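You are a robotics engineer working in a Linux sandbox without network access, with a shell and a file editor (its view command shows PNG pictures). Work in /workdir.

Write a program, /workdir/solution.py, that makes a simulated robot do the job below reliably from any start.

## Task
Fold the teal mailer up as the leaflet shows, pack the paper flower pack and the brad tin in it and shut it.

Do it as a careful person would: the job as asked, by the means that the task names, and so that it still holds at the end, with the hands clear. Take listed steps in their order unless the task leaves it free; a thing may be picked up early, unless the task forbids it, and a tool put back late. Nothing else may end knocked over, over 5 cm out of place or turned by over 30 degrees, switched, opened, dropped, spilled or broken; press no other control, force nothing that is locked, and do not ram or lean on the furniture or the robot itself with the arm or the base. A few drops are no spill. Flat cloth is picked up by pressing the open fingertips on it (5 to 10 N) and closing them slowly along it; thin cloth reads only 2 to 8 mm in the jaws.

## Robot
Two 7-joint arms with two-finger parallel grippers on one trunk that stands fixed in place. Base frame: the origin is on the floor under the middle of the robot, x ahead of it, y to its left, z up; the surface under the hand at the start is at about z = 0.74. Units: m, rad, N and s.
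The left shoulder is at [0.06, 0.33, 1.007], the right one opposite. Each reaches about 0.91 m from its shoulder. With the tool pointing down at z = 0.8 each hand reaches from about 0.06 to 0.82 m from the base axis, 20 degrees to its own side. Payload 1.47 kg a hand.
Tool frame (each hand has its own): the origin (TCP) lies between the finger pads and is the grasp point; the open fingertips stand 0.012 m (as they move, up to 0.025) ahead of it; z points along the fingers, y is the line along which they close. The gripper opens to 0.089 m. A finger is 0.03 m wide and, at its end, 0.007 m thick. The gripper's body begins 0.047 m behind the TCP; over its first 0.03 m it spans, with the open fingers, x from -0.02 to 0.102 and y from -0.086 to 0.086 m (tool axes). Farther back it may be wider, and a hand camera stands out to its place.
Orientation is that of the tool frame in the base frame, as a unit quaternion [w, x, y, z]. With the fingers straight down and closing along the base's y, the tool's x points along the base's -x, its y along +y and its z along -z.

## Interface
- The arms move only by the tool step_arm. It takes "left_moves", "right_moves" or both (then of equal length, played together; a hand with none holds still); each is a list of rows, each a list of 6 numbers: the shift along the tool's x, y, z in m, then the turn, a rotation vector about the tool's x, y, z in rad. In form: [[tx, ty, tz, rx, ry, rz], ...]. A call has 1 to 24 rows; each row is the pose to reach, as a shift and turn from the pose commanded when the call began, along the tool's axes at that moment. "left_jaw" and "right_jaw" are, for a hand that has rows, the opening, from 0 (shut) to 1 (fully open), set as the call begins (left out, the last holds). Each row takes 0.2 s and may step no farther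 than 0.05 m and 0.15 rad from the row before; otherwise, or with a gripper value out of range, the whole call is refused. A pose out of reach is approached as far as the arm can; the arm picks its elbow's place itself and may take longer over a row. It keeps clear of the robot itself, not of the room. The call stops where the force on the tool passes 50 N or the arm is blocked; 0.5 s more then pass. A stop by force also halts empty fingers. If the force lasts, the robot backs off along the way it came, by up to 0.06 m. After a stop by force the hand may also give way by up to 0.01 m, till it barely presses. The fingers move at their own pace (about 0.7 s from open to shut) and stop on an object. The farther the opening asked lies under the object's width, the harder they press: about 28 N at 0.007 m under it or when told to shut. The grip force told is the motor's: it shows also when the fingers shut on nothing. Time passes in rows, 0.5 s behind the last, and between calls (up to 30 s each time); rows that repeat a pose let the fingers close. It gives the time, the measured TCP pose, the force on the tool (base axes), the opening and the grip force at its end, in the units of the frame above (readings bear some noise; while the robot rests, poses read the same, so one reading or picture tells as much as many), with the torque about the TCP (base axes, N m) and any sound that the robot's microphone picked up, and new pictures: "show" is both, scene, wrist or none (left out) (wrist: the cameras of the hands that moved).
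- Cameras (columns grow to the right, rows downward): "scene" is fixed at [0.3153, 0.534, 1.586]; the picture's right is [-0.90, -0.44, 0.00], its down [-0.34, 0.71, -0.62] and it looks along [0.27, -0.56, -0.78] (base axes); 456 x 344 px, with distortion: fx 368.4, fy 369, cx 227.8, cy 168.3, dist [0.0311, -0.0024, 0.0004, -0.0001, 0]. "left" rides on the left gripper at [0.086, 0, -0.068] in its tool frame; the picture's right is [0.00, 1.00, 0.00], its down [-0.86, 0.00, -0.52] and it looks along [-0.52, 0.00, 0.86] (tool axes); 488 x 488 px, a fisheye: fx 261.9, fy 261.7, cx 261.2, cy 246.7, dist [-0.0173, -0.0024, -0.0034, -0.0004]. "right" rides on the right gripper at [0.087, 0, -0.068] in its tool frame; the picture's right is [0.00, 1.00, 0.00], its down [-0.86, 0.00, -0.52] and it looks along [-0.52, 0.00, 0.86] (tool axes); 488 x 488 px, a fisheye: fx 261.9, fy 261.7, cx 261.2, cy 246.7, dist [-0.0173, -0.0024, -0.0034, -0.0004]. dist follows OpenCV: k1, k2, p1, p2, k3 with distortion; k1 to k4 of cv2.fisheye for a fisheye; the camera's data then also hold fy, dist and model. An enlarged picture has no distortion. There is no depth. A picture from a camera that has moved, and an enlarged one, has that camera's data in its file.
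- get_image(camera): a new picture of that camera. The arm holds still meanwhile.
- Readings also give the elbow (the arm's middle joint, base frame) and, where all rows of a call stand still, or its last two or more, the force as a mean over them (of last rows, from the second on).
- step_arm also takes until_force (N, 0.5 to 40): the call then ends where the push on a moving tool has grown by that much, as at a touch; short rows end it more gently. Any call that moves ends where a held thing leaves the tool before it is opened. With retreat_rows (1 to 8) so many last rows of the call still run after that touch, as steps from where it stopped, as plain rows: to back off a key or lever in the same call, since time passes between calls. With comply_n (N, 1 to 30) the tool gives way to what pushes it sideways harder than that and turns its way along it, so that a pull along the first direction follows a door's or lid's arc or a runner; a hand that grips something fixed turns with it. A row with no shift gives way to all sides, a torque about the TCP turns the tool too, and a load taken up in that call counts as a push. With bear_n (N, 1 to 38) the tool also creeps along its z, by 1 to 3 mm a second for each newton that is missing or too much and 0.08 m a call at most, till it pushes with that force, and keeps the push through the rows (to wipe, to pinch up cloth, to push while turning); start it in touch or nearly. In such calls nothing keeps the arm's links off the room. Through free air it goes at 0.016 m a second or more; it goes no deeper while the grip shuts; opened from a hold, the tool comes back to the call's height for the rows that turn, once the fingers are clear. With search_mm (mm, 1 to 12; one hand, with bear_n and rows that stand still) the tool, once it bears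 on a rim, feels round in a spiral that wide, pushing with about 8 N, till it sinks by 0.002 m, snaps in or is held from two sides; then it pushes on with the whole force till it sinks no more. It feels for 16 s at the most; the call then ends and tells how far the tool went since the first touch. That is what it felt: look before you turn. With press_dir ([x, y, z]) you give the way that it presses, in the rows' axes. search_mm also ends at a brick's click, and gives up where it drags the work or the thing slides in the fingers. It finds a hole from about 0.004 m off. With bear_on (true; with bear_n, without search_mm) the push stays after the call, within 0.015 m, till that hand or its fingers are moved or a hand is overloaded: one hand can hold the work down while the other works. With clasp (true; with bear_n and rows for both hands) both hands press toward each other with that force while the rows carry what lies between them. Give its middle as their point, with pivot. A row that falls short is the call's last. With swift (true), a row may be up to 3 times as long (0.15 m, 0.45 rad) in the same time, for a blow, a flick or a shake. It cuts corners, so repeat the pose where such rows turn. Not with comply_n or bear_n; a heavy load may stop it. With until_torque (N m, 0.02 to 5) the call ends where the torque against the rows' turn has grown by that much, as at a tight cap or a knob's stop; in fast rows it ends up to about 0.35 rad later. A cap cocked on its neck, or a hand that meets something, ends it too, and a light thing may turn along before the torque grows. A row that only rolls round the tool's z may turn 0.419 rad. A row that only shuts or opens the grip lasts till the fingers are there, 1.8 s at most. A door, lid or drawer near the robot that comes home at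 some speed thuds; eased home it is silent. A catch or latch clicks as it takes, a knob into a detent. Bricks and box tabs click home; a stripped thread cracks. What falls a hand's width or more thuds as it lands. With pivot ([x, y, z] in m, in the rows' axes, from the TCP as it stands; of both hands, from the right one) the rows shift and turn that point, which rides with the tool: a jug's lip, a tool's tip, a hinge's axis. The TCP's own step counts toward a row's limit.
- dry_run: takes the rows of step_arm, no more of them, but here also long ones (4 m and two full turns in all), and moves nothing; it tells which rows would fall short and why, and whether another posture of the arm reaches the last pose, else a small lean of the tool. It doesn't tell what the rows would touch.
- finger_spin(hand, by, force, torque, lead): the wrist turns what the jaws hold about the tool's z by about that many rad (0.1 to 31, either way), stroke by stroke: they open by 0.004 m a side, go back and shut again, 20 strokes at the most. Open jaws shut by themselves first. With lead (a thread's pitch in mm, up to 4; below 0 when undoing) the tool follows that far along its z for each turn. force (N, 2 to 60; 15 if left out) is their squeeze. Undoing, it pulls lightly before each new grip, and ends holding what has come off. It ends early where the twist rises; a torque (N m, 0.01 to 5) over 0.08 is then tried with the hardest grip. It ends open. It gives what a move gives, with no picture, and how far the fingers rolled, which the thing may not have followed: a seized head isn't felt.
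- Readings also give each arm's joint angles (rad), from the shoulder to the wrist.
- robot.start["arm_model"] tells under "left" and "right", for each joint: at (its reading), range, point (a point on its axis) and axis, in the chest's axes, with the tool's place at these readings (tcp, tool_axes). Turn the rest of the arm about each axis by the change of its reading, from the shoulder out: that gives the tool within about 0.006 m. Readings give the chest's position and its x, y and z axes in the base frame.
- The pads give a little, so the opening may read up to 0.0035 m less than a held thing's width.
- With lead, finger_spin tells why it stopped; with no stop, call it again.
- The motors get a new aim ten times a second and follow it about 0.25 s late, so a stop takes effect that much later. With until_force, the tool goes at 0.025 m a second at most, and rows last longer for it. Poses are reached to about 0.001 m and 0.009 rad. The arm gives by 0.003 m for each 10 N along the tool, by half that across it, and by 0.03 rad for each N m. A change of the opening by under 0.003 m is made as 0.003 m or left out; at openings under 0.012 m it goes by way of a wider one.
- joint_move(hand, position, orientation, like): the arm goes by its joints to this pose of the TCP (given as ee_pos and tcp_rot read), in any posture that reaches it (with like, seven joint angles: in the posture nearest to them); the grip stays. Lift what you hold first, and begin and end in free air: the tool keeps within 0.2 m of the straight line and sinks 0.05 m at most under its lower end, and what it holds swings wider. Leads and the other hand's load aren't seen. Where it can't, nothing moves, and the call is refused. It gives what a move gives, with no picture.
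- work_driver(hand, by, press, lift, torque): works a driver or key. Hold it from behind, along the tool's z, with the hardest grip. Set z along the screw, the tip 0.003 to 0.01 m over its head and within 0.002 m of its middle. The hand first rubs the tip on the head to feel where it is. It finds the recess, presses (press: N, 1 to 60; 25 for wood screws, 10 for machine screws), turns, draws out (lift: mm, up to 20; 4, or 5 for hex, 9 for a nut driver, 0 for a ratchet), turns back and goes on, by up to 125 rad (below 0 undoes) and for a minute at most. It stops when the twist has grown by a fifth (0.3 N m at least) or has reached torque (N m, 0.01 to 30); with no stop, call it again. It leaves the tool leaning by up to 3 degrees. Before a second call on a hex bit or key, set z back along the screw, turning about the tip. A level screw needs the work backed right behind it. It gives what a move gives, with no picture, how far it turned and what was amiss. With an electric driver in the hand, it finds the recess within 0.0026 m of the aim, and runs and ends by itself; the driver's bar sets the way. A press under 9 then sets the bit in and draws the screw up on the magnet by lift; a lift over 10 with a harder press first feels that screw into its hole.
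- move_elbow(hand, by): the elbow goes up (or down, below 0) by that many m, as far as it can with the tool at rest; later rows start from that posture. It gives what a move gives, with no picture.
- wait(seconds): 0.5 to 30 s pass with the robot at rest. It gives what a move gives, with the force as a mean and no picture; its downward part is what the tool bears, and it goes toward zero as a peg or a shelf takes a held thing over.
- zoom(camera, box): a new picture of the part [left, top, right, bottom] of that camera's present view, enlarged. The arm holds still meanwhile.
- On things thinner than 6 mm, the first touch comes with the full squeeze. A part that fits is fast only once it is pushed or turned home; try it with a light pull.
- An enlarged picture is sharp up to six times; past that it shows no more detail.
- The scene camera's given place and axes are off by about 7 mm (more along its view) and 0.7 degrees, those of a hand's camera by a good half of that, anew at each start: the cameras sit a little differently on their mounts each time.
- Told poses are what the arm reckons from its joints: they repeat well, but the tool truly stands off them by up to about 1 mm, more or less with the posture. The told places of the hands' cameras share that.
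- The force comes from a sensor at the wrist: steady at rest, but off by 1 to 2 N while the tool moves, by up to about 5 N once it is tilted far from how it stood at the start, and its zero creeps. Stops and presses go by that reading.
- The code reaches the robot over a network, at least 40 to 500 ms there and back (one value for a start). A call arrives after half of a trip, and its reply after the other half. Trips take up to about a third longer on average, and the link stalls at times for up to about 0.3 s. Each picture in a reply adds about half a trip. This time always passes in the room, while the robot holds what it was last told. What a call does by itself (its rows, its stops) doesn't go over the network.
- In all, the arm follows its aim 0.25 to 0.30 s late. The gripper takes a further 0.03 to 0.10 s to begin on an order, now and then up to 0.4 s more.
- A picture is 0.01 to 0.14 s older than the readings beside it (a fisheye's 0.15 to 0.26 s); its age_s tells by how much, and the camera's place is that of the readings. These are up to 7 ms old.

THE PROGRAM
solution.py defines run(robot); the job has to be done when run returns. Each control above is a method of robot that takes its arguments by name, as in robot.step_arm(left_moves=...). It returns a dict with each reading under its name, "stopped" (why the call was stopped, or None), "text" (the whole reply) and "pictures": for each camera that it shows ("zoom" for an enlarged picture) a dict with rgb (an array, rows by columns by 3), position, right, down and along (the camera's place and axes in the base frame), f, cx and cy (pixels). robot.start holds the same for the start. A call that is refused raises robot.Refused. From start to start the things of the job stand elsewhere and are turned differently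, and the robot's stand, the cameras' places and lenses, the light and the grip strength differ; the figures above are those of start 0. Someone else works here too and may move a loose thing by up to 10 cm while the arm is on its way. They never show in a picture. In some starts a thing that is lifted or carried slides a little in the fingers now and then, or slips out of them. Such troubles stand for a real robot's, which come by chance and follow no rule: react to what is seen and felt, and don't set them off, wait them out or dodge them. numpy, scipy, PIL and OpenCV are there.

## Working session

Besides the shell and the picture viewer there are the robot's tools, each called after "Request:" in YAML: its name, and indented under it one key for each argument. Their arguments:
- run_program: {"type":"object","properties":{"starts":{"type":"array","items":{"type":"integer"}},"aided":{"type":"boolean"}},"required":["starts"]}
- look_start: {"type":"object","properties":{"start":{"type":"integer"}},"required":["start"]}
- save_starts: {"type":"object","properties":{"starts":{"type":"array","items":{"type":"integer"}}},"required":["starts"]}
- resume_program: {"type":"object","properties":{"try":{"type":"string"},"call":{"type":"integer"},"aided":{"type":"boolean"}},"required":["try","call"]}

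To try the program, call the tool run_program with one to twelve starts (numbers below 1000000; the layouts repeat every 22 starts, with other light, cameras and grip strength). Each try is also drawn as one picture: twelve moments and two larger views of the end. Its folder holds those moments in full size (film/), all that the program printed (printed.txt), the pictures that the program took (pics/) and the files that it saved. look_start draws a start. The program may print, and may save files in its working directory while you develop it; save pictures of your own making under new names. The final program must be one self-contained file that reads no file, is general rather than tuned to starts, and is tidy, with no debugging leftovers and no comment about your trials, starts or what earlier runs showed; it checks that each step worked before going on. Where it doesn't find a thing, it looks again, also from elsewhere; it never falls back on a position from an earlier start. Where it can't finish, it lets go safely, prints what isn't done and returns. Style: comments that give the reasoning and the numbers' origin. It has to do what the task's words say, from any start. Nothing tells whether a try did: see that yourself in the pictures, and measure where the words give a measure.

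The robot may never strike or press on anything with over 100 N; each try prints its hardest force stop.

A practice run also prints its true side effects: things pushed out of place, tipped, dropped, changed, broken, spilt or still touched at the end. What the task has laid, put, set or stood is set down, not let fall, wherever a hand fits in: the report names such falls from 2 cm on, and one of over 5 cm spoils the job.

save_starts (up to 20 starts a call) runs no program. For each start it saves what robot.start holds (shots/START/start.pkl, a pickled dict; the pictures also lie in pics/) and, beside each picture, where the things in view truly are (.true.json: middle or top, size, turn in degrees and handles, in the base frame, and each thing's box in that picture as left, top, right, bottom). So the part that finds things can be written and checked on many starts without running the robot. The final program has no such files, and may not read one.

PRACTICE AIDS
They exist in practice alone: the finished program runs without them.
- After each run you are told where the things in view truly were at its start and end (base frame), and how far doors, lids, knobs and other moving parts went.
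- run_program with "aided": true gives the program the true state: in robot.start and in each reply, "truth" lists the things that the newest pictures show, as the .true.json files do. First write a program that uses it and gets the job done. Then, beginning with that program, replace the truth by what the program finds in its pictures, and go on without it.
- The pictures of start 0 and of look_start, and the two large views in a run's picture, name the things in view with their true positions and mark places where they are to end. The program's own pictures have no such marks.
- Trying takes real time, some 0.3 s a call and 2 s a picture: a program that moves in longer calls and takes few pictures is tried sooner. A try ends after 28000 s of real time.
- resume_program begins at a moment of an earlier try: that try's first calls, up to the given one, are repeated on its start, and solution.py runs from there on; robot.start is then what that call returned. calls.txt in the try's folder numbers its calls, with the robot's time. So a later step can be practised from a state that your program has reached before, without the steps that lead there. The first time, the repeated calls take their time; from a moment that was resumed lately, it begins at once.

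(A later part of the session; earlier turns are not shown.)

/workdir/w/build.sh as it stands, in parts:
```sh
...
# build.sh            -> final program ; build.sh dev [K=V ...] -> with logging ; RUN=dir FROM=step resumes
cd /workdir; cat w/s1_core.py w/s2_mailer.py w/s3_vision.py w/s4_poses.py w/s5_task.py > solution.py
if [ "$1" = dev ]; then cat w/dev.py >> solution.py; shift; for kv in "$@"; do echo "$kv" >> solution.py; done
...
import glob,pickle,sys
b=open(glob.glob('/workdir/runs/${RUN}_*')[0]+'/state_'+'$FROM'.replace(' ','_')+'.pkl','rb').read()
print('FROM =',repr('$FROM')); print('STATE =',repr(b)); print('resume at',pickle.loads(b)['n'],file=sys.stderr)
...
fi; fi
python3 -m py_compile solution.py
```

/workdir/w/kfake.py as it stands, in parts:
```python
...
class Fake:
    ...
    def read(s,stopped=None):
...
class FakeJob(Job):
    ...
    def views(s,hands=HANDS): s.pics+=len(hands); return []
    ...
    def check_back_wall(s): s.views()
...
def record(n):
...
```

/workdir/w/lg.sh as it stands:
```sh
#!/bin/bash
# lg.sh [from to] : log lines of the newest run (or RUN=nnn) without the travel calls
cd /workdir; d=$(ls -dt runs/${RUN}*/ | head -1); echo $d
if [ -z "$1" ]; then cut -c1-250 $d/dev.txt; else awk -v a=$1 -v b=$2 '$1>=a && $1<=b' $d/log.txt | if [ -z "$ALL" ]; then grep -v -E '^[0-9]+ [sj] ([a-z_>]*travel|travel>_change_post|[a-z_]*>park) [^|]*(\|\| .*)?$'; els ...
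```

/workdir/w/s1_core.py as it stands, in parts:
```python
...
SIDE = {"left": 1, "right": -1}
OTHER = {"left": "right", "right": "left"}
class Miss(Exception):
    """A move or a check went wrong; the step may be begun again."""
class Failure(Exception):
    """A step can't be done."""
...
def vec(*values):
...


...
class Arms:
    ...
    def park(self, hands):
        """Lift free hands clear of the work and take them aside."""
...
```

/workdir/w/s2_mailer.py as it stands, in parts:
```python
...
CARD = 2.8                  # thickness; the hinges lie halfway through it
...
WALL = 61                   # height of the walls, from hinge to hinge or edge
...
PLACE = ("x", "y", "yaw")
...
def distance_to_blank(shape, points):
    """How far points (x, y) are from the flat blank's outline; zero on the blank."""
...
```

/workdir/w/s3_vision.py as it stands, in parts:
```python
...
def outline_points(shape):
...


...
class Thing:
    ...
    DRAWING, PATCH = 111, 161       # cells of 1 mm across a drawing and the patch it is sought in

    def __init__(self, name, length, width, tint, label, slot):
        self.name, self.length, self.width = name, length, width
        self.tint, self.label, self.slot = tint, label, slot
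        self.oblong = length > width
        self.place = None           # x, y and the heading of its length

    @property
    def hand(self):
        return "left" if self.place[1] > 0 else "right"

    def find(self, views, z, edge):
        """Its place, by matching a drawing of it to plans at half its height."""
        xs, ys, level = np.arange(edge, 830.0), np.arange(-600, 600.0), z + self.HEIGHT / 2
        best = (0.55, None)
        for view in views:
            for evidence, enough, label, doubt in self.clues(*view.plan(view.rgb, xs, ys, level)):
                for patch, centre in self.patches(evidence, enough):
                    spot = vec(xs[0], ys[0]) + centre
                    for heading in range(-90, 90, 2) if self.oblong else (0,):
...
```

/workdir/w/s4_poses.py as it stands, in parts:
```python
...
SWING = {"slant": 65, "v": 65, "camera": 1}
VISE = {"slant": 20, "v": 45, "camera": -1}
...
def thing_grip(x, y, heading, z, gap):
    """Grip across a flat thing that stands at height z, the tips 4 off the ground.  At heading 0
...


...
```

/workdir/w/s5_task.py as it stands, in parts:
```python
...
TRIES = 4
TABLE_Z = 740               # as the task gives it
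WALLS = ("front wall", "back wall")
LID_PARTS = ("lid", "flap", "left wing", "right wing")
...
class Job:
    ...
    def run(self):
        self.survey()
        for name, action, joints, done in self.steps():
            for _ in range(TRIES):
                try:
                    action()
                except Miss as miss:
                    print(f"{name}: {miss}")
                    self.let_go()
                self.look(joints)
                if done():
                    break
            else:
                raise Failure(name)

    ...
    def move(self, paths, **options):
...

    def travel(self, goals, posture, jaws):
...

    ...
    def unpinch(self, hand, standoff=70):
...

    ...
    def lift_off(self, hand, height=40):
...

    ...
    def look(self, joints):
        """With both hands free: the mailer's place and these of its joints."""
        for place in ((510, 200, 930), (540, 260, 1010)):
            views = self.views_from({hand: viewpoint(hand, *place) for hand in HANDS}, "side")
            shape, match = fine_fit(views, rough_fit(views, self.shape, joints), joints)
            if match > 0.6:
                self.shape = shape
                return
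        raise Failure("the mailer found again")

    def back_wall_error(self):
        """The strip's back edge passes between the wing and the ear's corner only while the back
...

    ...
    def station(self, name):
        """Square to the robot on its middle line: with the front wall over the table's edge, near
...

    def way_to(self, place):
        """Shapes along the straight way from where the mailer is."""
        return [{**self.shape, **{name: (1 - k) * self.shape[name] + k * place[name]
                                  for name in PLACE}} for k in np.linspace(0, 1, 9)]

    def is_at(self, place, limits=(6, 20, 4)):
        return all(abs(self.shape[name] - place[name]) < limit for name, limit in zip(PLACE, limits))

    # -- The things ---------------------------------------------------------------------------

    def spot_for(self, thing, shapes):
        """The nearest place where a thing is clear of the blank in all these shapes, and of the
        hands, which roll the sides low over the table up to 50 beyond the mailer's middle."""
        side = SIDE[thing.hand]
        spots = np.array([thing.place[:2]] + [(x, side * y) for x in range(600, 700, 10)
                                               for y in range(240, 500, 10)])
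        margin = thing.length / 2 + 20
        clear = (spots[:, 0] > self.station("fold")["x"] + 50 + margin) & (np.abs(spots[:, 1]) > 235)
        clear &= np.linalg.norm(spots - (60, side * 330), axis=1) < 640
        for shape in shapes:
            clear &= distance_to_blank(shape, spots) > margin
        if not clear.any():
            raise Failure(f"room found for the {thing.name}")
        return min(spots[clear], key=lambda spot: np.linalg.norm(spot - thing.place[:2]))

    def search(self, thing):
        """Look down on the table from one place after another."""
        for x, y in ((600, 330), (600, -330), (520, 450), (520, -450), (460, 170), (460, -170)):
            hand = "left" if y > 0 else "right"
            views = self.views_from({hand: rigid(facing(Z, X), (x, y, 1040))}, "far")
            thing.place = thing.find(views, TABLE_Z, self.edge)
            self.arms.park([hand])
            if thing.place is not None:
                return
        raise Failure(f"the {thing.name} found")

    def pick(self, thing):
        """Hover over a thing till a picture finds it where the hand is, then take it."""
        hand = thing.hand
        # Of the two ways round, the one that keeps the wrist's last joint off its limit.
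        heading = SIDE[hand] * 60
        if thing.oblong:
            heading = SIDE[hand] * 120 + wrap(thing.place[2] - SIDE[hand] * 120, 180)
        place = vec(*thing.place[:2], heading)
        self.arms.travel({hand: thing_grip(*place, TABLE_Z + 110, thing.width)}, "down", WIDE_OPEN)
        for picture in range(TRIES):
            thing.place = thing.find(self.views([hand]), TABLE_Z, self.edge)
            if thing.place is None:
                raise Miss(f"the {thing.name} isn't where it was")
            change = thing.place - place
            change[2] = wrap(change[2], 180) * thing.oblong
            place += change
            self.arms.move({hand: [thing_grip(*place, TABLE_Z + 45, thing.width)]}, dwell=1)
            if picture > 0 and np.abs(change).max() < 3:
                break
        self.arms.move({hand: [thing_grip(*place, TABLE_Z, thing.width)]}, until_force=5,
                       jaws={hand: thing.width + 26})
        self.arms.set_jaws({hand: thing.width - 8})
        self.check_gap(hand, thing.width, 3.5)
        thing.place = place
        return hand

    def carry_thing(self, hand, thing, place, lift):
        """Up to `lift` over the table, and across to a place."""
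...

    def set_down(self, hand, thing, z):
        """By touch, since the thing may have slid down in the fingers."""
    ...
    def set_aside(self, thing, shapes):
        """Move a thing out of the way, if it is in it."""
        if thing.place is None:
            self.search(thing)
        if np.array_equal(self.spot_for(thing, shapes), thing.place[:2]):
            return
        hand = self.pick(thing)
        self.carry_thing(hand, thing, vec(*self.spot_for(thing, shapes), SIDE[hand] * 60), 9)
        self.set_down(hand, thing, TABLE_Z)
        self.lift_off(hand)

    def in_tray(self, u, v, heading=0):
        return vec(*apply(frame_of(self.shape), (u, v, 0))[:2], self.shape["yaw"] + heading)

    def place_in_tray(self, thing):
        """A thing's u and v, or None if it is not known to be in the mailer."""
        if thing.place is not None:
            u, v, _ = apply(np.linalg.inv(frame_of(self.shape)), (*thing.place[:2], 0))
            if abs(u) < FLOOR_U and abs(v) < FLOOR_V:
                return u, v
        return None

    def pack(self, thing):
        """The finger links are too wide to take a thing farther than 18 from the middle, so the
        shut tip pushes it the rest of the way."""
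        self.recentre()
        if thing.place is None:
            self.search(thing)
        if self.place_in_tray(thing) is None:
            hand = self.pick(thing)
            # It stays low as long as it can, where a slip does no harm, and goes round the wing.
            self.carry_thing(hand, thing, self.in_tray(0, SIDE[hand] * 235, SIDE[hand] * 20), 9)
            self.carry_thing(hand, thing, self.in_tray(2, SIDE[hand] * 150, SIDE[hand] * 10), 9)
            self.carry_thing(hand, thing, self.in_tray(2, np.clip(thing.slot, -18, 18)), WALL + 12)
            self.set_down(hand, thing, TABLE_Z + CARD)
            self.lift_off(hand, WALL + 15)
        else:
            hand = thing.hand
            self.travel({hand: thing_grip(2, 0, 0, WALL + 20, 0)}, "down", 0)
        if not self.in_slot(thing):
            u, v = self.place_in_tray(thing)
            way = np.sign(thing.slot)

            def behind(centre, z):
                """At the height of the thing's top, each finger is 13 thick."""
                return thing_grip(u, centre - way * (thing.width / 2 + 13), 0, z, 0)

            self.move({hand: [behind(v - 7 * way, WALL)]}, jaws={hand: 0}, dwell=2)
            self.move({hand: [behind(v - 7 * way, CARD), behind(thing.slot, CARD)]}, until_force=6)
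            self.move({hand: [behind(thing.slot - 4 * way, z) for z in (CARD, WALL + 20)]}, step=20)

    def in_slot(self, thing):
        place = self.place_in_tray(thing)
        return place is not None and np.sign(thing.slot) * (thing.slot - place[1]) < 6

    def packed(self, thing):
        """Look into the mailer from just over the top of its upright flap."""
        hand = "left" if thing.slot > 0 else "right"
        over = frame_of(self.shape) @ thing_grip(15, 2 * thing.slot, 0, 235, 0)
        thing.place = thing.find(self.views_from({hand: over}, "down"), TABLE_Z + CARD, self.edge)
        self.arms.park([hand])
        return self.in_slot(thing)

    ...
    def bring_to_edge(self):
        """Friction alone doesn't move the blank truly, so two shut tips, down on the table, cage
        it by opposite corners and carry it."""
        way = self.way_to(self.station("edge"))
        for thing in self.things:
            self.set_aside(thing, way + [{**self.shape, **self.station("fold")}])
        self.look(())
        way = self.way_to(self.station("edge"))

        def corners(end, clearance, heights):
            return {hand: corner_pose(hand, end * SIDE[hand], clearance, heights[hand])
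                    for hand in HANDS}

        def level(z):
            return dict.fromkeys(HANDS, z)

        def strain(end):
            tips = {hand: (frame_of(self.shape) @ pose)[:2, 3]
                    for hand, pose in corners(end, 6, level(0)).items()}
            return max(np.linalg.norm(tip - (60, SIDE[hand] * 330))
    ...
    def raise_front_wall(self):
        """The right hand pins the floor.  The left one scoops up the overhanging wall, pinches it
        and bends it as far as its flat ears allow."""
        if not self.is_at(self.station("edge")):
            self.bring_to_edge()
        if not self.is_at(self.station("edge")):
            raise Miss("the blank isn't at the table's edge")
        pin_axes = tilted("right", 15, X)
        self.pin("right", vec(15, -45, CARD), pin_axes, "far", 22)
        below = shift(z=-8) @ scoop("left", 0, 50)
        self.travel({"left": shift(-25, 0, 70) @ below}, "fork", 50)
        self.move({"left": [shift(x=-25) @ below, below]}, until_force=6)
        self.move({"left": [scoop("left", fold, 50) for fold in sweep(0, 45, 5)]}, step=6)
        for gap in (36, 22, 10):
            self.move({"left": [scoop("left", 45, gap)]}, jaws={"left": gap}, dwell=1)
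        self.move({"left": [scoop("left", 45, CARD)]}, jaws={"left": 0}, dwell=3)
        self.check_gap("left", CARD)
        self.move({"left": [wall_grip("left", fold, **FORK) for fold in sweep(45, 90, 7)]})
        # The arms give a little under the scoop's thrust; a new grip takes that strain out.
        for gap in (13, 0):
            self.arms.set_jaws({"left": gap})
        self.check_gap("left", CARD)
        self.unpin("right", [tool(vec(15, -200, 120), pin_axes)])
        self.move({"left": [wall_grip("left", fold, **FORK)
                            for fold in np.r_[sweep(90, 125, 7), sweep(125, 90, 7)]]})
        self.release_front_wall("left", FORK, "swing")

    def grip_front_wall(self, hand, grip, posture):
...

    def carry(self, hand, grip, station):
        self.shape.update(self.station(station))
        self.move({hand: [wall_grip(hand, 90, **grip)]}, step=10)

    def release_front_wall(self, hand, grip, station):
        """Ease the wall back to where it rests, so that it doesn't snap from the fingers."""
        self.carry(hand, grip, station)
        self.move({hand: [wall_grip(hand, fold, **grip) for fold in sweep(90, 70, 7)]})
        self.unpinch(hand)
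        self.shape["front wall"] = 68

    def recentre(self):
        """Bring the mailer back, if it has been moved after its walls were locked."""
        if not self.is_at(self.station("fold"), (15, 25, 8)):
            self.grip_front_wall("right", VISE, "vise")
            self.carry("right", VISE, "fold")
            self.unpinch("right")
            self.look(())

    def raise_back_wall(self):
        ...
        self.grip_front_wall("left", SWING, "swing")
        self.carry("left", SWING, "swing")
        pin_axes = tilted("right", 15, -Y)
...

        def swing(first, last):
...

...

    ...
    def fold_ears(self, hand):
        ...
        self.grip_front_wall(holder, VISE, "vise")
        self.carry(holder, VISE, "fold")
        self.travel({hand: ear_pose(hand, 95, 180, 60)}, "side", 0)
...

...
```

```bash
cd /workdir && python3 - <<'E'
def sub(f, a, b, n=1):
    s=open(f).read(); assert s.count(a)>=1, (f,a); assert n==0 or s.count(a)==n,(f,a,s.count(a)); open(f,'w').write(s.replace(a,b))
t='w/s5_task.py'; v='w/s3_vision.py'
sub(v,'''    @property
    def hand(self):
        return "left" if self.place[1] > 0 else "right"

''','')
s=open(t).read()
a=s.index('    # -- The things ----'); b=s.index('    def search(self, thing):')
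s=s[:a]+'''    # -- The things ---------------------------------------------------------------------------

    def hand_for(self, thing):
        return "left" if thing.place[1] > self.shape["y"] else "right"

    def crowds(self, thing, shape):
        """Whether a hand that takes the thing could strike what stands up of the mailer."""
        points = outline_points(shape)
        points = points[points[:, 2] > TABLE_Z + 30, :2]
        return (np.linalg.norm(points - thing.place[:2], axis=1) < HAND_SWEEP).any()

    def spot_for(self, thing, shapes):
        """The nearest place where a thing is in reach and clear of the blank in all these shapes,
        of the wings, and of the hands, which roll the sides up to 50 beyond the mailer's middle."""
        side = SIDE[self.hand_for(thing)]
        spots = np.array([thing.place[:2]] + [(x, side * y) for x in range(600, 700, 10)
                                               for y in range(BESIDE + 10, 500, 10)])
        margin = thing.length / 2 + 20
        clear = (spots[:, 0] > self.station("fold")["x"] + 50 + margin) & (side * spots[:, 1] > BESIDE)
        clear &= np.linalg.norm(spots - (60, side * 330), axis=1) < 640
        for shape in shapes:
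            clear &= distance_to_blank(shape, spots) > margin
        if not clear.any():
            raise Failure(f"room found for the {thing.name}")
        return min(spots[clear], key=lambda spot: np.linalg.norm(spot - thing.place[:2]))

'''+s[b:]
open(t,'w').write(s)
sub(t,'''WALLS = ("front''','''HAND_SWEEP = 155            # about an upright tool, hand and camera reach 140
BESIDE = 300                # from the mailer's middle: a hand can turn there, clear of the wing
WALLS = ("front''')
sub(t,'''        hand = thing.hand
        # Of the two''','''        hand = self.hand_for(thing)
        # Of the two''')
sub(t,'''            if thing.place is None:
                raise Miss(f"the {thing.name} isn't where it was")
''','''            if thing.place is None or self.crowds(thing, self.shape):
                raise Miss(f"the {thing.name} isn't where it was")
''')
sub(t,'''        self.lift_off(hand)

    def in_tray''','''        self.lift_off(hand)

    def make_room(self, thing):
        """One hand draws the mailer away while the other takes a thing from its side."""
        hand = self.hand_for(thing)
        holder = OTHER[hand]
        place = self.station("fold")
        while self.crowds(thing, {**self.shape, **place, "y": place["y"] + 15 * SIDE[hand]}):
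            place["y"] -= 10 * SIDE[hand]
        self.grip_front_wall(holder, VISE, "vise")
        self.carry(holder, VISE, place)
        self.set_aside(thing, ())
        self.arms.park([hand])
        self.bring_back(holder)

    def in_tray''')
s=open(t).read()
a=s.index('    def pack(self, thing):'); b=s.index('    def in_slot(self, thing):')
s=s[:a]+'''    def pack(self, thing):
        if thing.place is None:
            self.search(thing)
        inside = self.place_in_tray(thing) is not None
        if not inside and self.crowds(thing, self.shape):
            self.make_room(thing)
        hand = self.hand_for(thing)
        if inside:
            self.travel({hand: thing_grip(2, 0, 0, WALL + 20, 0)}, "down", 0)
        else:
            self.recentre()
            self.put_in(self.pick(thing), thing)
        if not self.in_slot(thing):
            self.push_to_slot(hand, thing)

    def put_in(self, hand, thing):
        """The thing stays low as long as it can, where a slip does no harm, and goes round the
        wing.  The finger links are too wide to take it farther than 18 from the middle."""
        side = SIDE[hand]
        beside = self.in_tray(0, side * BESIDE, side * 20)
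        self.carry_thing(hand, thing, beside, 9)
        self.carry_thing(hand, thing, self.in_tray(2, side * 150, side * 10), 9)
        self.carry_thing(hand, thing, self.in_tray(2, np.clip(thing.slot, -18, 18)), WALL + 12)
        try:
            self.set_down(hand, thing, TABLE_Z + CARD)
        except Miss:
            # It has met a wall, from where it would fall.
            self.carry_thing(hand, thing, beside, WALL + 12)
            self.set_down(hand, thing, TABLE_Z)
            raise
        self.lift_off(hand, WALL + 15)

    def push_to_slot(self, hand, thing):
        u, v = self.place_in_tray(thing)
        way = np.sign(thing.slot)

        def behind(centre, z):
            """At the height of the thing's top, each of the shut fingers is 13 thick."""
            return thing_grip(u, centre - way * (thing.width / 2 + 13), 0, z, 0)

        self.move({hand: [behind(v - 7 * way, WALL + 20)]}, jaws={hand: 0}, dwell=2)
        self.move({hand: [behind(v - 7 * way, CARD), behind(thing.slot, CARD)]}, until_force=6)
        self.move({hand: [behind(thing.slot - 4 * way, z) for z in (CARD, WALL + 20)]}, step=20)

'''+s[b:]
open(t,'w').write(s)
sub(t,'''    def carry(self, hand, grip, station):
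        self.shape.update(self.station(station))
''','''    def carry(self, hand, grip, place):
        self.shape.update(place)
''')
sub(t,'self.carry(hand, grip, station)','self.carry(hand, grip, self.station(station))')
sub(t,'self.carry("left", SWING, "swing")','self.carry("left", SWING, self.station("swing"))')
sub(t,'self.carry(holder, VISE, "fold")','self.carry(holder, VISE, self.station("fold"))',2)
sub(t,'''            self.grip_front_wall("right", VISE, "vise")
            self.carry("right", VISE, "fold")
            self.unpinch("right")
            self.look(())
''','''            hand = "left" if self.shape["y"] > 0 else "right"
            self.grip_front_wall(hand, VISE, "vise")
            self.bring_back(hand)

    def bring_back(self, hand):
        self.carry(hand, VISE, self.station("fold"))
        self.unpinch(hand)
        self.look(())
''')
sub(t,'''        for place in ((510, 200, 930), (540, 260, 1010)):
''','''        places = [(510, 200, 930), (540, 260, 1010), (480, 160, 1060)]
        if abs(self.shape["y"]) > 100 and self.shape["back wall"] > 30:
            del places[0]       # the upright lid is too near it
        for place in places:
''')
sub(t,'''        """Shapes along the straight way from where the mailer is."""
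        return [{**self.shape, **{name: (1 - k) * self.shape[name] + k * place[name]
                                  for name in PLACE}} for k in np.linspace(0, 1, 9)]
''','''        """Shapes along the straight way from where the mailer is."""
        return [{**self.shape, **{name: (1 - k) * self.shape[name] + k * place[name]
                                  for name in PLACE}} for k in np.linspace(0, 1, 9)]
''')
sub(t,'''        self.look(())
        way = self.way_to(self.station("edge"))
''','''        self.look(())
        # The blank lags by the cage's play.
        goal = self.station("edge")
        goal["x"] += np.clip(goal["x"] - self.shape["x"], -3, 3)
        way = self.way_to(goal)
''')
sub(t,'''        if not self.is_at(self.station("edge")):
            self.bring_to_edge()
        if not''','''        for _ in range(TRIES):
            if not self.is_at(self.station("edge")):
                self.bring_to_edge()
        if not''')
E
sed -n 40,200p w/kfake.py
```

```text
            x,y,z,w=Rotation.from_matrix(s.cmd[h][:3,:3]).as_quat()
            r.update({h+'_joint angles':[0]*7,h+'_ee_pos':s.cmd[h][:3,3]/1000,h+'_tcp_rot':[w,x,y,z],h+'_wrist_force':[0,0,0],h+'_finger_gap':s.g[h]})
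        return r
    def where(s):
        f=sys._getframe(); o=[]
        while f:
            if f.f_code.co_filename=='prog': o.append(f.f_code.co_name)
            f=f.f_back
        return '>'.join(x for x in o[::-1] if x not in('run','<lambda>','move','_call'))
    def step_arm(s,**k):
        s.n+=1; stop=None; w=s.where()
        for h in HANDS:
            rows=k.get(h+'_moves')
            if rows is None: continue
            assert 1<=len(rows)<=24
            if 'touch' in w: rows=rows[:-3] or rows; stop='touch'
            if h+'_jaw' in k: assert 0<=k[h+'_jaw']<=1; s.g[h]=k[h+'_jaw']*.0888
            T0=s.cmd[h]
            for i,r in enumerate(rows):
                T=moved(T0,1000*vec(*r[:3]),r[3:]); d,a=difference(s.cmd[h],T)
                assert np.linalg.norm(d)<=50 and np.linalg.norm(a)<=.15,'row too long'
                s.cmd[h]=T; g=s.seg[h]; d,a=difference(g['poses'][-1],T)
                if np.linalg.norm(d)>15 or np.linalg.norm(a)>.06: g['poses'].append(T); g['where'].append(w); g['t'].append(s.t+.2*i)
            n=len(rows)
        s.t+=n*.2+.8; return s.read(stop)
    def posture(s,hand,like):
        s.n+=2; x,R=fk(hand,like)[:2]; T=rigid(R,1000*x); s.cmd[hand]=T
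        s.t+=5; g=dict(hand=hand,name=[k for k,v in POSTURES.items() if np.allclose(v,like)][0],like=like,poses=[T],where=[s.where()],t=[s.t],prev=s.seg[hand]); s.seg[hand]=g; s.segs.append(g)
        return s.read()
def _cp(a,hand,goal): a.reading=a.robot.posture(hand,goal); a.aim[hand]=a.tcp(hand)
Arms._change_posture=_cp
class FakeJob(Job):
    def survey(s):
        s.arms.travel({h:survey_pose(h,530,180) for h in HANDS},'down',WIDE_OPEN); s.arms.travel({h:viewpoint(h) for h in HANDS},'side',WIDE_OPEN)
        T=truth(s.n); m=T['teal mailer']; s.shape=flat_shape(1000*m['centre'][0],1000*m['centre'][1],740,m['yaw']+90); s.edge=EDGE[s.n]
        for t in s.things:
            c=T[t.name]; t.place=vec(1000*c['centre'][0],1000*c['centre'][1],wrap(c['yaw'],180)); t.find=lambda *a,t=t:t.place.copy()
    def views(s,hands=HANDS): s.pics+=len(hands); return []
    def look(s,j): s.arms.travel({h:viewpoint(h) for h in HANDS},'side',WIDE_OPEN); s.views()
    def check_back_wall(s): s.views()
    def check_grip(s,*a): pass
    def check_gap(s,*a): pass
    def packed(s,t): t.place=s.in_tray(2,t.slot); return Job.packed(s,t)
    pics=0
def record(n):
    f=Fake(n); j=FakeJob(f); j.n=n
    try: j.run()
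    except Failure as e: print(n,'FAILURE',e)
    f.job=j; return f
def follow(g,like=None):
    h=g['hand']; q=np.array(g['like'] if like is None else like,float); poses=g['poses']
    if like is not None and g['name']!='start':
        i=0
        while i+1<len(poses) and np.linalg.norm(poses[i+1][:3,3]-PARKING[h])<max(12,np.linalg.norm(poses[i][:3,3]-PARKING[h])): i+=1
        x,R=fk(h,q)[:2]; T=rigid(R,1000*x); d,r=difference(T,poses[i]); n=int(max(np.linalg.norm(r)/.1,np.linalg.norm(d)/30))+1
        poses=[moved(T,d*k/n,r*k/n) for k in range(n)]+poses[i:]
    out=[]
    for T in poses:
        q,e=ik(h,T,q,12); out.append(np.r_[q,e])
    return np.array(out)
def spheres(h,q):
    x,R,P,A=fk(h,q); a=A[4]*np.sign(A[4]@(P[4]-P[3]))
    pts=[P[3],P[4]-.3*a,P[4]-.15*a,P[4],P[6]]+[x+R@vec(*p) for p in ((0,0,-.15),(0,0,-.08),(0,.03,0),(0,-.03,0),(.087,0,-.075),(-.04,0,-.11))]
    return np.array(pts),np.array([.07,.055,.05,.055,.05,.05,.05,.03,.03,.03,.03])
def clearance(h,q):
    p,r=spheres(h,q); y=p[:,1]*SIDE[h]
    box=np.linalg.norm(np.maximum(0,np.maximum(vec(.42,-.135,.7)-p,p-vec(.67,.135,.965))),axis=1)
    return dict(box=(box-r).min(),table=(p[:,2]-r).min()-.79,wall=.645-(y+r).max() if h=='right' else 1,mid=(y-r).min()-.02,leaf=.76-(p[:,0]+r).max())
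def path_clear(h,q0,q1):
    C=[clearance(h,q0+(q1-q0)*k) for k in np.linspace(0,1,16)]; return {k:min(c[k] for c in C) for k in C[0]}
def margins(g,Q):
    h=g['hand']; q=Q[:,:7]; el=np.array([fk(h,x)[2][3] for x in q[::3]]); y=el[:,1]*SIDE[h]
    dq=np.abs(np.diff(q,axis=0)).max() if len(q)>1 else 0
    return dict(lo=(q-RG[:,0]).min(),hi=(RG[:,1]-q).min()+(.1 if (RG[:,1]-q).min(0).argmin()==3 else 0),elz=(el[:,2].min()-.92)*5,ely=(y.min()-.08)*4,wall=(.575-y.max())*8 if h=='right' else 1,dq=(.5-dq)*2,err=.6-200*Q[:,7].max())
if __name__=='__main__':
    for n in map(int,sys.argv[1:]):
        f=record(n); print('start',n,'calls',f.n,'time',round(f.t),'pics',f.job.pics); seen=set()
        for g in f.segs:
            Q=g['Q']=follow(g); m=margins(g,Q); w=min(m,key=m.get)
            if 'prev' in g:
                c=path_clear(g['hand'],g['prev']['Q'][-1,:7],Q[0,:7]); k=min(c,key=c.get); key=(g['prev']['name'],g['name'],k,round(c[k],2))
                if c[k]<.03 and key not in seen: seen.add(key); print('   JM',g['hand'],*key,g['where'][0][:50])
            if m[w]<.15 and g['name']!='start':
                key=(g['hand'],g['name'],w,round(m[w],1))
                if key in seen: continue
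                seen.add(key); q=Q[:,:7]
                i={'lo':(q-RG[:,0]).min(1).argmin(),'hi':(RG[:,1]-q).min(1).argmin(),'err':Q[:,7].argmax(),'dq':np.abs(np.diff(q,axis=0)).max(1).argmax() if len(q)>1 else 0}.get(w,0)
                print('  ',g['hand'],g['name'],w,round(m[w],2),g['where'][min(i,len(g['where'])-1)][:60],q[i])
```

```bash
cd /workdir/w && python3 - <<'E'
s=open('kfake.py').read()
s=s.replace("    def check_back_wall(s): s.views()\n","    def back_wall_error(s): s.views(); return 0\n")
s=s.replace("    pics=0\n","""    pics=0
    def pack(s,t):
        if MOVED and t is s.things[0]: t.place=vec(*MOVED)
        if MOVED and t is s.things[1]: t.place=vec(MOVED[0],-MOVED[1],0)
        Job.pack(s,t)
""").replace("def record(n):","import os; MOVED=eval(os.environ.get('MOVED','None'))\ndef record(n):")
open('kfake.py','w').write(s)
E
python3 kfake.py 1 5 2>&1 | cut -c1-200; for m in '605,58,0' '520,150,10' '610,5,60' '470,130,-40'; do echo == $m; MOVED=$m python3 kfake.py 1 5 2>&1| grep -E 'pack|start|Err|rror' | cut -c1-200; done
```

```text
start 1 calls 391 time 875 pics 38
   left down lo 0.05 travel>park [ 0.34 -0.14 -0.21  1.98  0.01  1.56 -3.01]
   right down lo 0.05 travel>park [ 0.34 -0.14 -0.21  1.98  0.01  1.56 -3.01]
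   right down lo 0.11 fold_side>square_walls [ 0.42  0.58 -0.07  1.62  0.29  1.21 -2.94]
   right roll lo 0.04 travel>park [ 0.72  0.2  -0.69  1.67 -3.01 -1.32  0.01]
   JM right roll side leaf 0.01 travel
   left roll lo 0.04 travel>park [ 0.72  0.2  -0.69  1.67 -3.01 -1.32  0.01]
   left down lo 0.1 travel>park [ 0.21 -0.5  -0.06  2.38 -0.06  1.09 -2.95]
   left wing hi 0.12 tuck_flap>leave_wing [ 0.4   0.21  0.5   2.81 -2.24  1.36  2.93]
   right wing hi 0.12 tuck_flap>leave_wing [ 0.4   0.21  0.5   2.81 -2.24  1.36  2.93]
start 5 calls 404 time 891 pics 40
   left down lo 0.05 travel>park [ 0.34 -0.14 -0.21  1.98  0.01  1.56 -3.01]
   right down lo 0.05 travel>park [ 0.34 -0.14 -0.21  1.98  0.01  1.56 -3.01]
   right down lo 0.11 fold_side>square_walls [ 0.44  0.53 -0.07  1.69  0.3   1.18 -2.94]
   right roll lo 0.04 travel>park [ 0.71  0.2  -0.68  1.67 -3.02 -1.32  0.01]
   JM right roll side leaf 0.01 travel
   left roll lo 0.04 travel>park [ 0.71  0.2  -0.68  1.67 -3.02 -1.32  0.01]
   left down lo 0.1 travel>park [ 0.21 -0.5  -0.05  2.38 -0.06  1.09 -2.96]
   left wing hi 0.14 tuck_flap>leave_wing [ 0.23  0.22  0.72  2.84 -2.2   1.41  2.92]
   right wing hi 0.14 tuck_flap>leave_wing [ 0.23  0.22  0.72  2.84 -2.2   1.41  2.92]
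== 605,58,0
start 1 calls 453 time 1012 pics 46
   JM right vise side leaf 0.03 pack>make_room>bring_back>travel
start 5 calls 466 time 1029 pics 48
   JM right vise side leaf 0.03 pack>make_room>bring_back>travel
== 520,150,10
start 1 calls 453 time 1004 pics 46
   JM right vise side leaf 0.03 pack>make_room>bring_back>travel
start 5 calls 466 time 1021 pics 48
   JM right vise side leaf 0.03 pack>make_room>bring_back>travel
== 610,5,60
start 1 calls 457 time 1019 pics 46
   JM right vise side leaf 0.03 pack>make_room>bring_back>travel
start 5 calls 470 time 1036 pics 48
   JM right vise side leaf 0.03 pack>make_room>bring_back>travel
== 470,130,-40
start 1 calls 453 time 1002 pics 46
   JM right vise side leaf 0.03 pack>make_room>bring_back>travel
start 5 calls 466 time 1019 pics 48
   JM right vise side leaf 0.03 pack>make_room>bring_back>travel
```

```bash
cd /workdir && sed -i "s#glob.glob('/workdir/runs/\${RUN}_\*')#glob.glob('/workdir/runs/\${RUN}*')#; s#^python3 -m py_compile#echo \"\$POST\" >> solution.py; [ -z \"\$POST\" ] \&\& sed -i '\$ d' solution.py\npython3 -m py_compile#" w/build.sh && cat w/build.sh && ALL=1 RUN=058_start23 W=150 w/lg.sh 393 403; RUN=058_start23 FROM='paper flower pack packed' POST="st=pickle.loads(STATE); st['shape'].update(x=439,y=-85.5,yaw=35.7); st['places'][0]=None; STATE=pickle.dumps(st)" w/build.sh dev "UNTIL='brad tin packed'"; tail -c 300 solution.py
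```

```text
#!/bin/bash
# build.sh            -> final program ; build.sh dev [K=V ...] -> with logging ; RUN=dir FROM=step resumes
cd /workdir; cat w/s1_core.py w/s2_mailer.py w/s3_vision.py w/s4_poses.py w/s5_task.py > solution.py
if [ "$1" = dev ]; then cat w/dev.py >> solution.py; shift; for kv in "$@"; do echo "$kv" >> solution.py; done
if [ -n "$FROM" ]; then python3 - >> solution.py <<P
import glob,pickle,sys
b=open(glob.glob('/workdir/runs/${RUN}*')[0]+'/state_'+'$FROM'.replace(' ','_')+'.pkl','rb').read()
print('FROM =',repr('$FROM')); print('STATE =',repr(b)); print('resume at',pickle.loads(b)['n'],file=sys.stderr)
P
fi; fi
echo "$POST" >> solution.py; [ -z "$POST" ] && sed -i '$ d' solution.py
python3 -m py_compile solution.py
runs/058_start23/
393 s views_from>travel L[6.3 202.6 189.7] F[-1.7 0.4 0.3] g88.8 e0.6 R[1.3 -197.1 189.6] F[0.8 -1. -0.7] g88.8 e0.5 || M(441,-83,36,t0) LWT=81 FW=90 
396 s travel>park L[193.2 284.8 278.1] F[-1.9 0.2 0.3] g88.8 e0.6 || M(441,-83,36,t0) LWT=81 FW=90 RFE=90 RIW=97 RWT=82 ROW=90 RBE=90 BW=90 lid=3
397 j travel>_change_post L[168.2 308.1 237.6] F[-0.7 0. -0.1] g88.8 e0.8 q[0.02, -0.25, -0.16, 2.24, 0.44, 1.45, -1.98] || M(441,-83,36,t0) LWT=81 FW
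398 j travel>_change_post L[205. 302.1 264.1] F[0. -0.6 -0.1] g88.8 e0.6 q[0.28, -0.36, -0.12, 2.22, -0.05, 1.28, -1.72] || M(441,-83,36,t0) LWT=81 FW
399 s views_from>travel L[14.6 87.8 241.8] F[-0.1 -0.5 0.5] g88.8 e0.4 || M(441,-83,36,t0) LIW=98 LWT=81 FW=90 RFE=90 RIW=97 RWT=82 ROW=90 RBE=90 lid=
401 s packed>park L[209.8 301.7 265.2] F[-0.6 -0.7 -0.1] g88.8 e0.5 || M(441,-83,36,t0) LWT=81 FW=90 RFE=90 RIW=97 RWT=82 ROW=90 RBE=90 BW=90 lid=3
402 s travel>park R[-108.1 -134.8 277.8] F[0.8 -0.9 -0.7] g88.8 e0.6 || M(441,-83,36,t0) LWT=81 FW=90 RFE=90 RIW=97 RWT=82 ROW=90 RBE=90 BW=90 lid=3
403 j travel>_change_post R[-165.9 -228.5 200.8] F[0.7 -0.3 -0.4] g88.8 e0.6 q[-0.3, -0.14, -0.1, 2.24, 0.48, 1.3, -2.22] || M(441,-83,36,t0) LWT=81 L
\x002@\x94t\x94bh+h-K\x00\x85\x94h/\x87\x94R\x94(K\x01K\x03\x85\x94h!\x89C\x185\x9e\x8b\xbf\x84\x05\x85@neN\x94\xd6.v\xc0\x00\x00\x00\x00\x00\x00\x00\x00\x94t\x94be\x8c\x01n\x94Mp\x01u."
st=pickle.loads(STATE); st['shape'].update(x=439,y=-85.5,yaw=35.7); st['places'][0]=None; STATE=pickle.dumps(st)resume at 368
```

Request:
resume_program:
  try: "058_start23"
  call: 401
  aided: true

```text
start 23: the program ran to its end; ended at 1007 s after 116 calls; force stops 0; side effects: none; picture: runs/059_start23/film.png
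truly, at the start (base frame, m): teal mailer middle [0.594, -0.072, 0.741], turned -82.0 degrees; paper flower pack middle [0.668, 0.239, 0.749], turned -163.0 degrees; teal mailer inside top [0.598, -0.072, 0.743], turned -82.0 degrees; brad tin middle [0.671, -0.35, 0.749], turned 155.0 degrees; teal mailer left inner wall middle [0.567, 0.112, 0.741], turned to 0.0 degrees (shut 90.0, open 0.0); teal mailer left front ear middle [0.497, 0.023, 0.741], turned to -0.0 degrees (shut 90.0, open 0.0); teal mailer left wall top middle [0.572, 0.079, 0.741], turned to 0.0 degrees (shut 90.0, open 0.0); teal mailer left outer wall middle [0.577, 0.045, 0.741], turned to -0.0 degrees (shut 90.0, open 0.0); teal mailer left back ear middle [0.66, 0.047, 0.741], turned to 0.0 degrees (shut 90.0, open 0.0); teal mailer front wall middle [0.511, -0.085, 0.741], turned to 0.0 degrees (shut 90.0, open 0.0)
truly, at the end (base frame, m): teal mailer middle [0.508, 0.001, 0.741], turned -90.0 degrees; paper flower pack middle [0.512, 0.048, 0.752], turned 179.0 degrees; teal mailer inside top [0.512, 0.001, 0.743], turned -90.0 degrees; brad tin middle [0.508, -0.017, 0.752], turned -145.0 degrees; teal mailer left lid wing middle [0.558, 0.101, 0.855], turned to 0.3 degrees (shut 90.0, open 0.0); teal mailer left wall top middle [0.508, 0.086, 0.803], turned to 81.5 degrees (shut 90.0, open 0.0); teal mailer left outer wall middle [0.508, 0.09, 0.772], turned to 89.6 degrees (shut 90.0, open 0.0); teal mailer left inner wall middle [0.508, 0.083, 0.774], turned to 97.8 degrees (shut 90.0, open 0.0); teal mailer tuck flap middle [0.553, 0.001, 0.933], turned to 0.1 degrees (shut 90.0, open 0.0); teal mailer lid middle [0.558, 0.001, 0.854], turned to 3.2 degrees (shut 90.0, open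 0.0); teal mailer back wall middle [0.561, 0.001, 0.772], turned to 90.3 degrees (shut 90.0, open 0.0); teal mailer right lid wing middle [0.558, -0.098, 0.855], turned to 0.5 degrees (shut 90.0, open 0.0); teal mailer front wall middle [0.454, 0.001, 0.772], turned to 90.1 degrees (shut 90.0, open 0.0); teal mailer right wall top middle [0.508, -0.084, 0.803], turned to 82.2 degrees (shut 90.0, open 0.0); teal mailer right outer wall middle [0.508, -0.087, 0.772], turned to 89.6 degrees (shut 90.0, open 0.0); teal mailer right inner wall middle [0.508, -0.08, 0.773], turned to 97.1 degrees (shut 90.0, open 0.0)
truly, parts that move: teal mailer left inner wall turns from 90 (shut) to 0 (open) degrees: 0 at the start, 0 to 109.6 on the way, 97.8 at the end; teal mailer left front ear turns from 90 (shut) to 0 (open) degrees: -0 at the start, -0 to 172 on the way, 89.5 at the end; teal mailer left wall top turns from 90 (shut) to 0 (open) degrees: 0 at the start, 0 to 99.3 on the way, 81.5 at the end; teal mailer left outer wall turns from 90 (shut) to 0 (open) degrees: -0 at the start, -1 to 90.4 on the way, 89.6 at the end; teal mailer left back ear turns from 90 (shut) to 0 (open) degrees: 0 at the start, -0.4 to 171.5 on the way, 89.5 at the end; teal mailer front wall turns from 90 (shut) to 0 (open) degrees: 0 at the start, -0.3 to 94.3 on the way, 90.1 at the end; teal mailer right front ear turns from 90 (shut) to 0 (open) degrees: -0 at the start, -0.1 to 172 on the way, 89.5 at the end; teal mailer right inner wall turns from 90 (shut) to 0 (open) degrees: 0 at the start, 0 to 109.5 on the way, 97.1 at the end
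[116] ALL DONE 116
```

```bash
cd /workdir; w/build.sh dev
```

```text
(no output)
```

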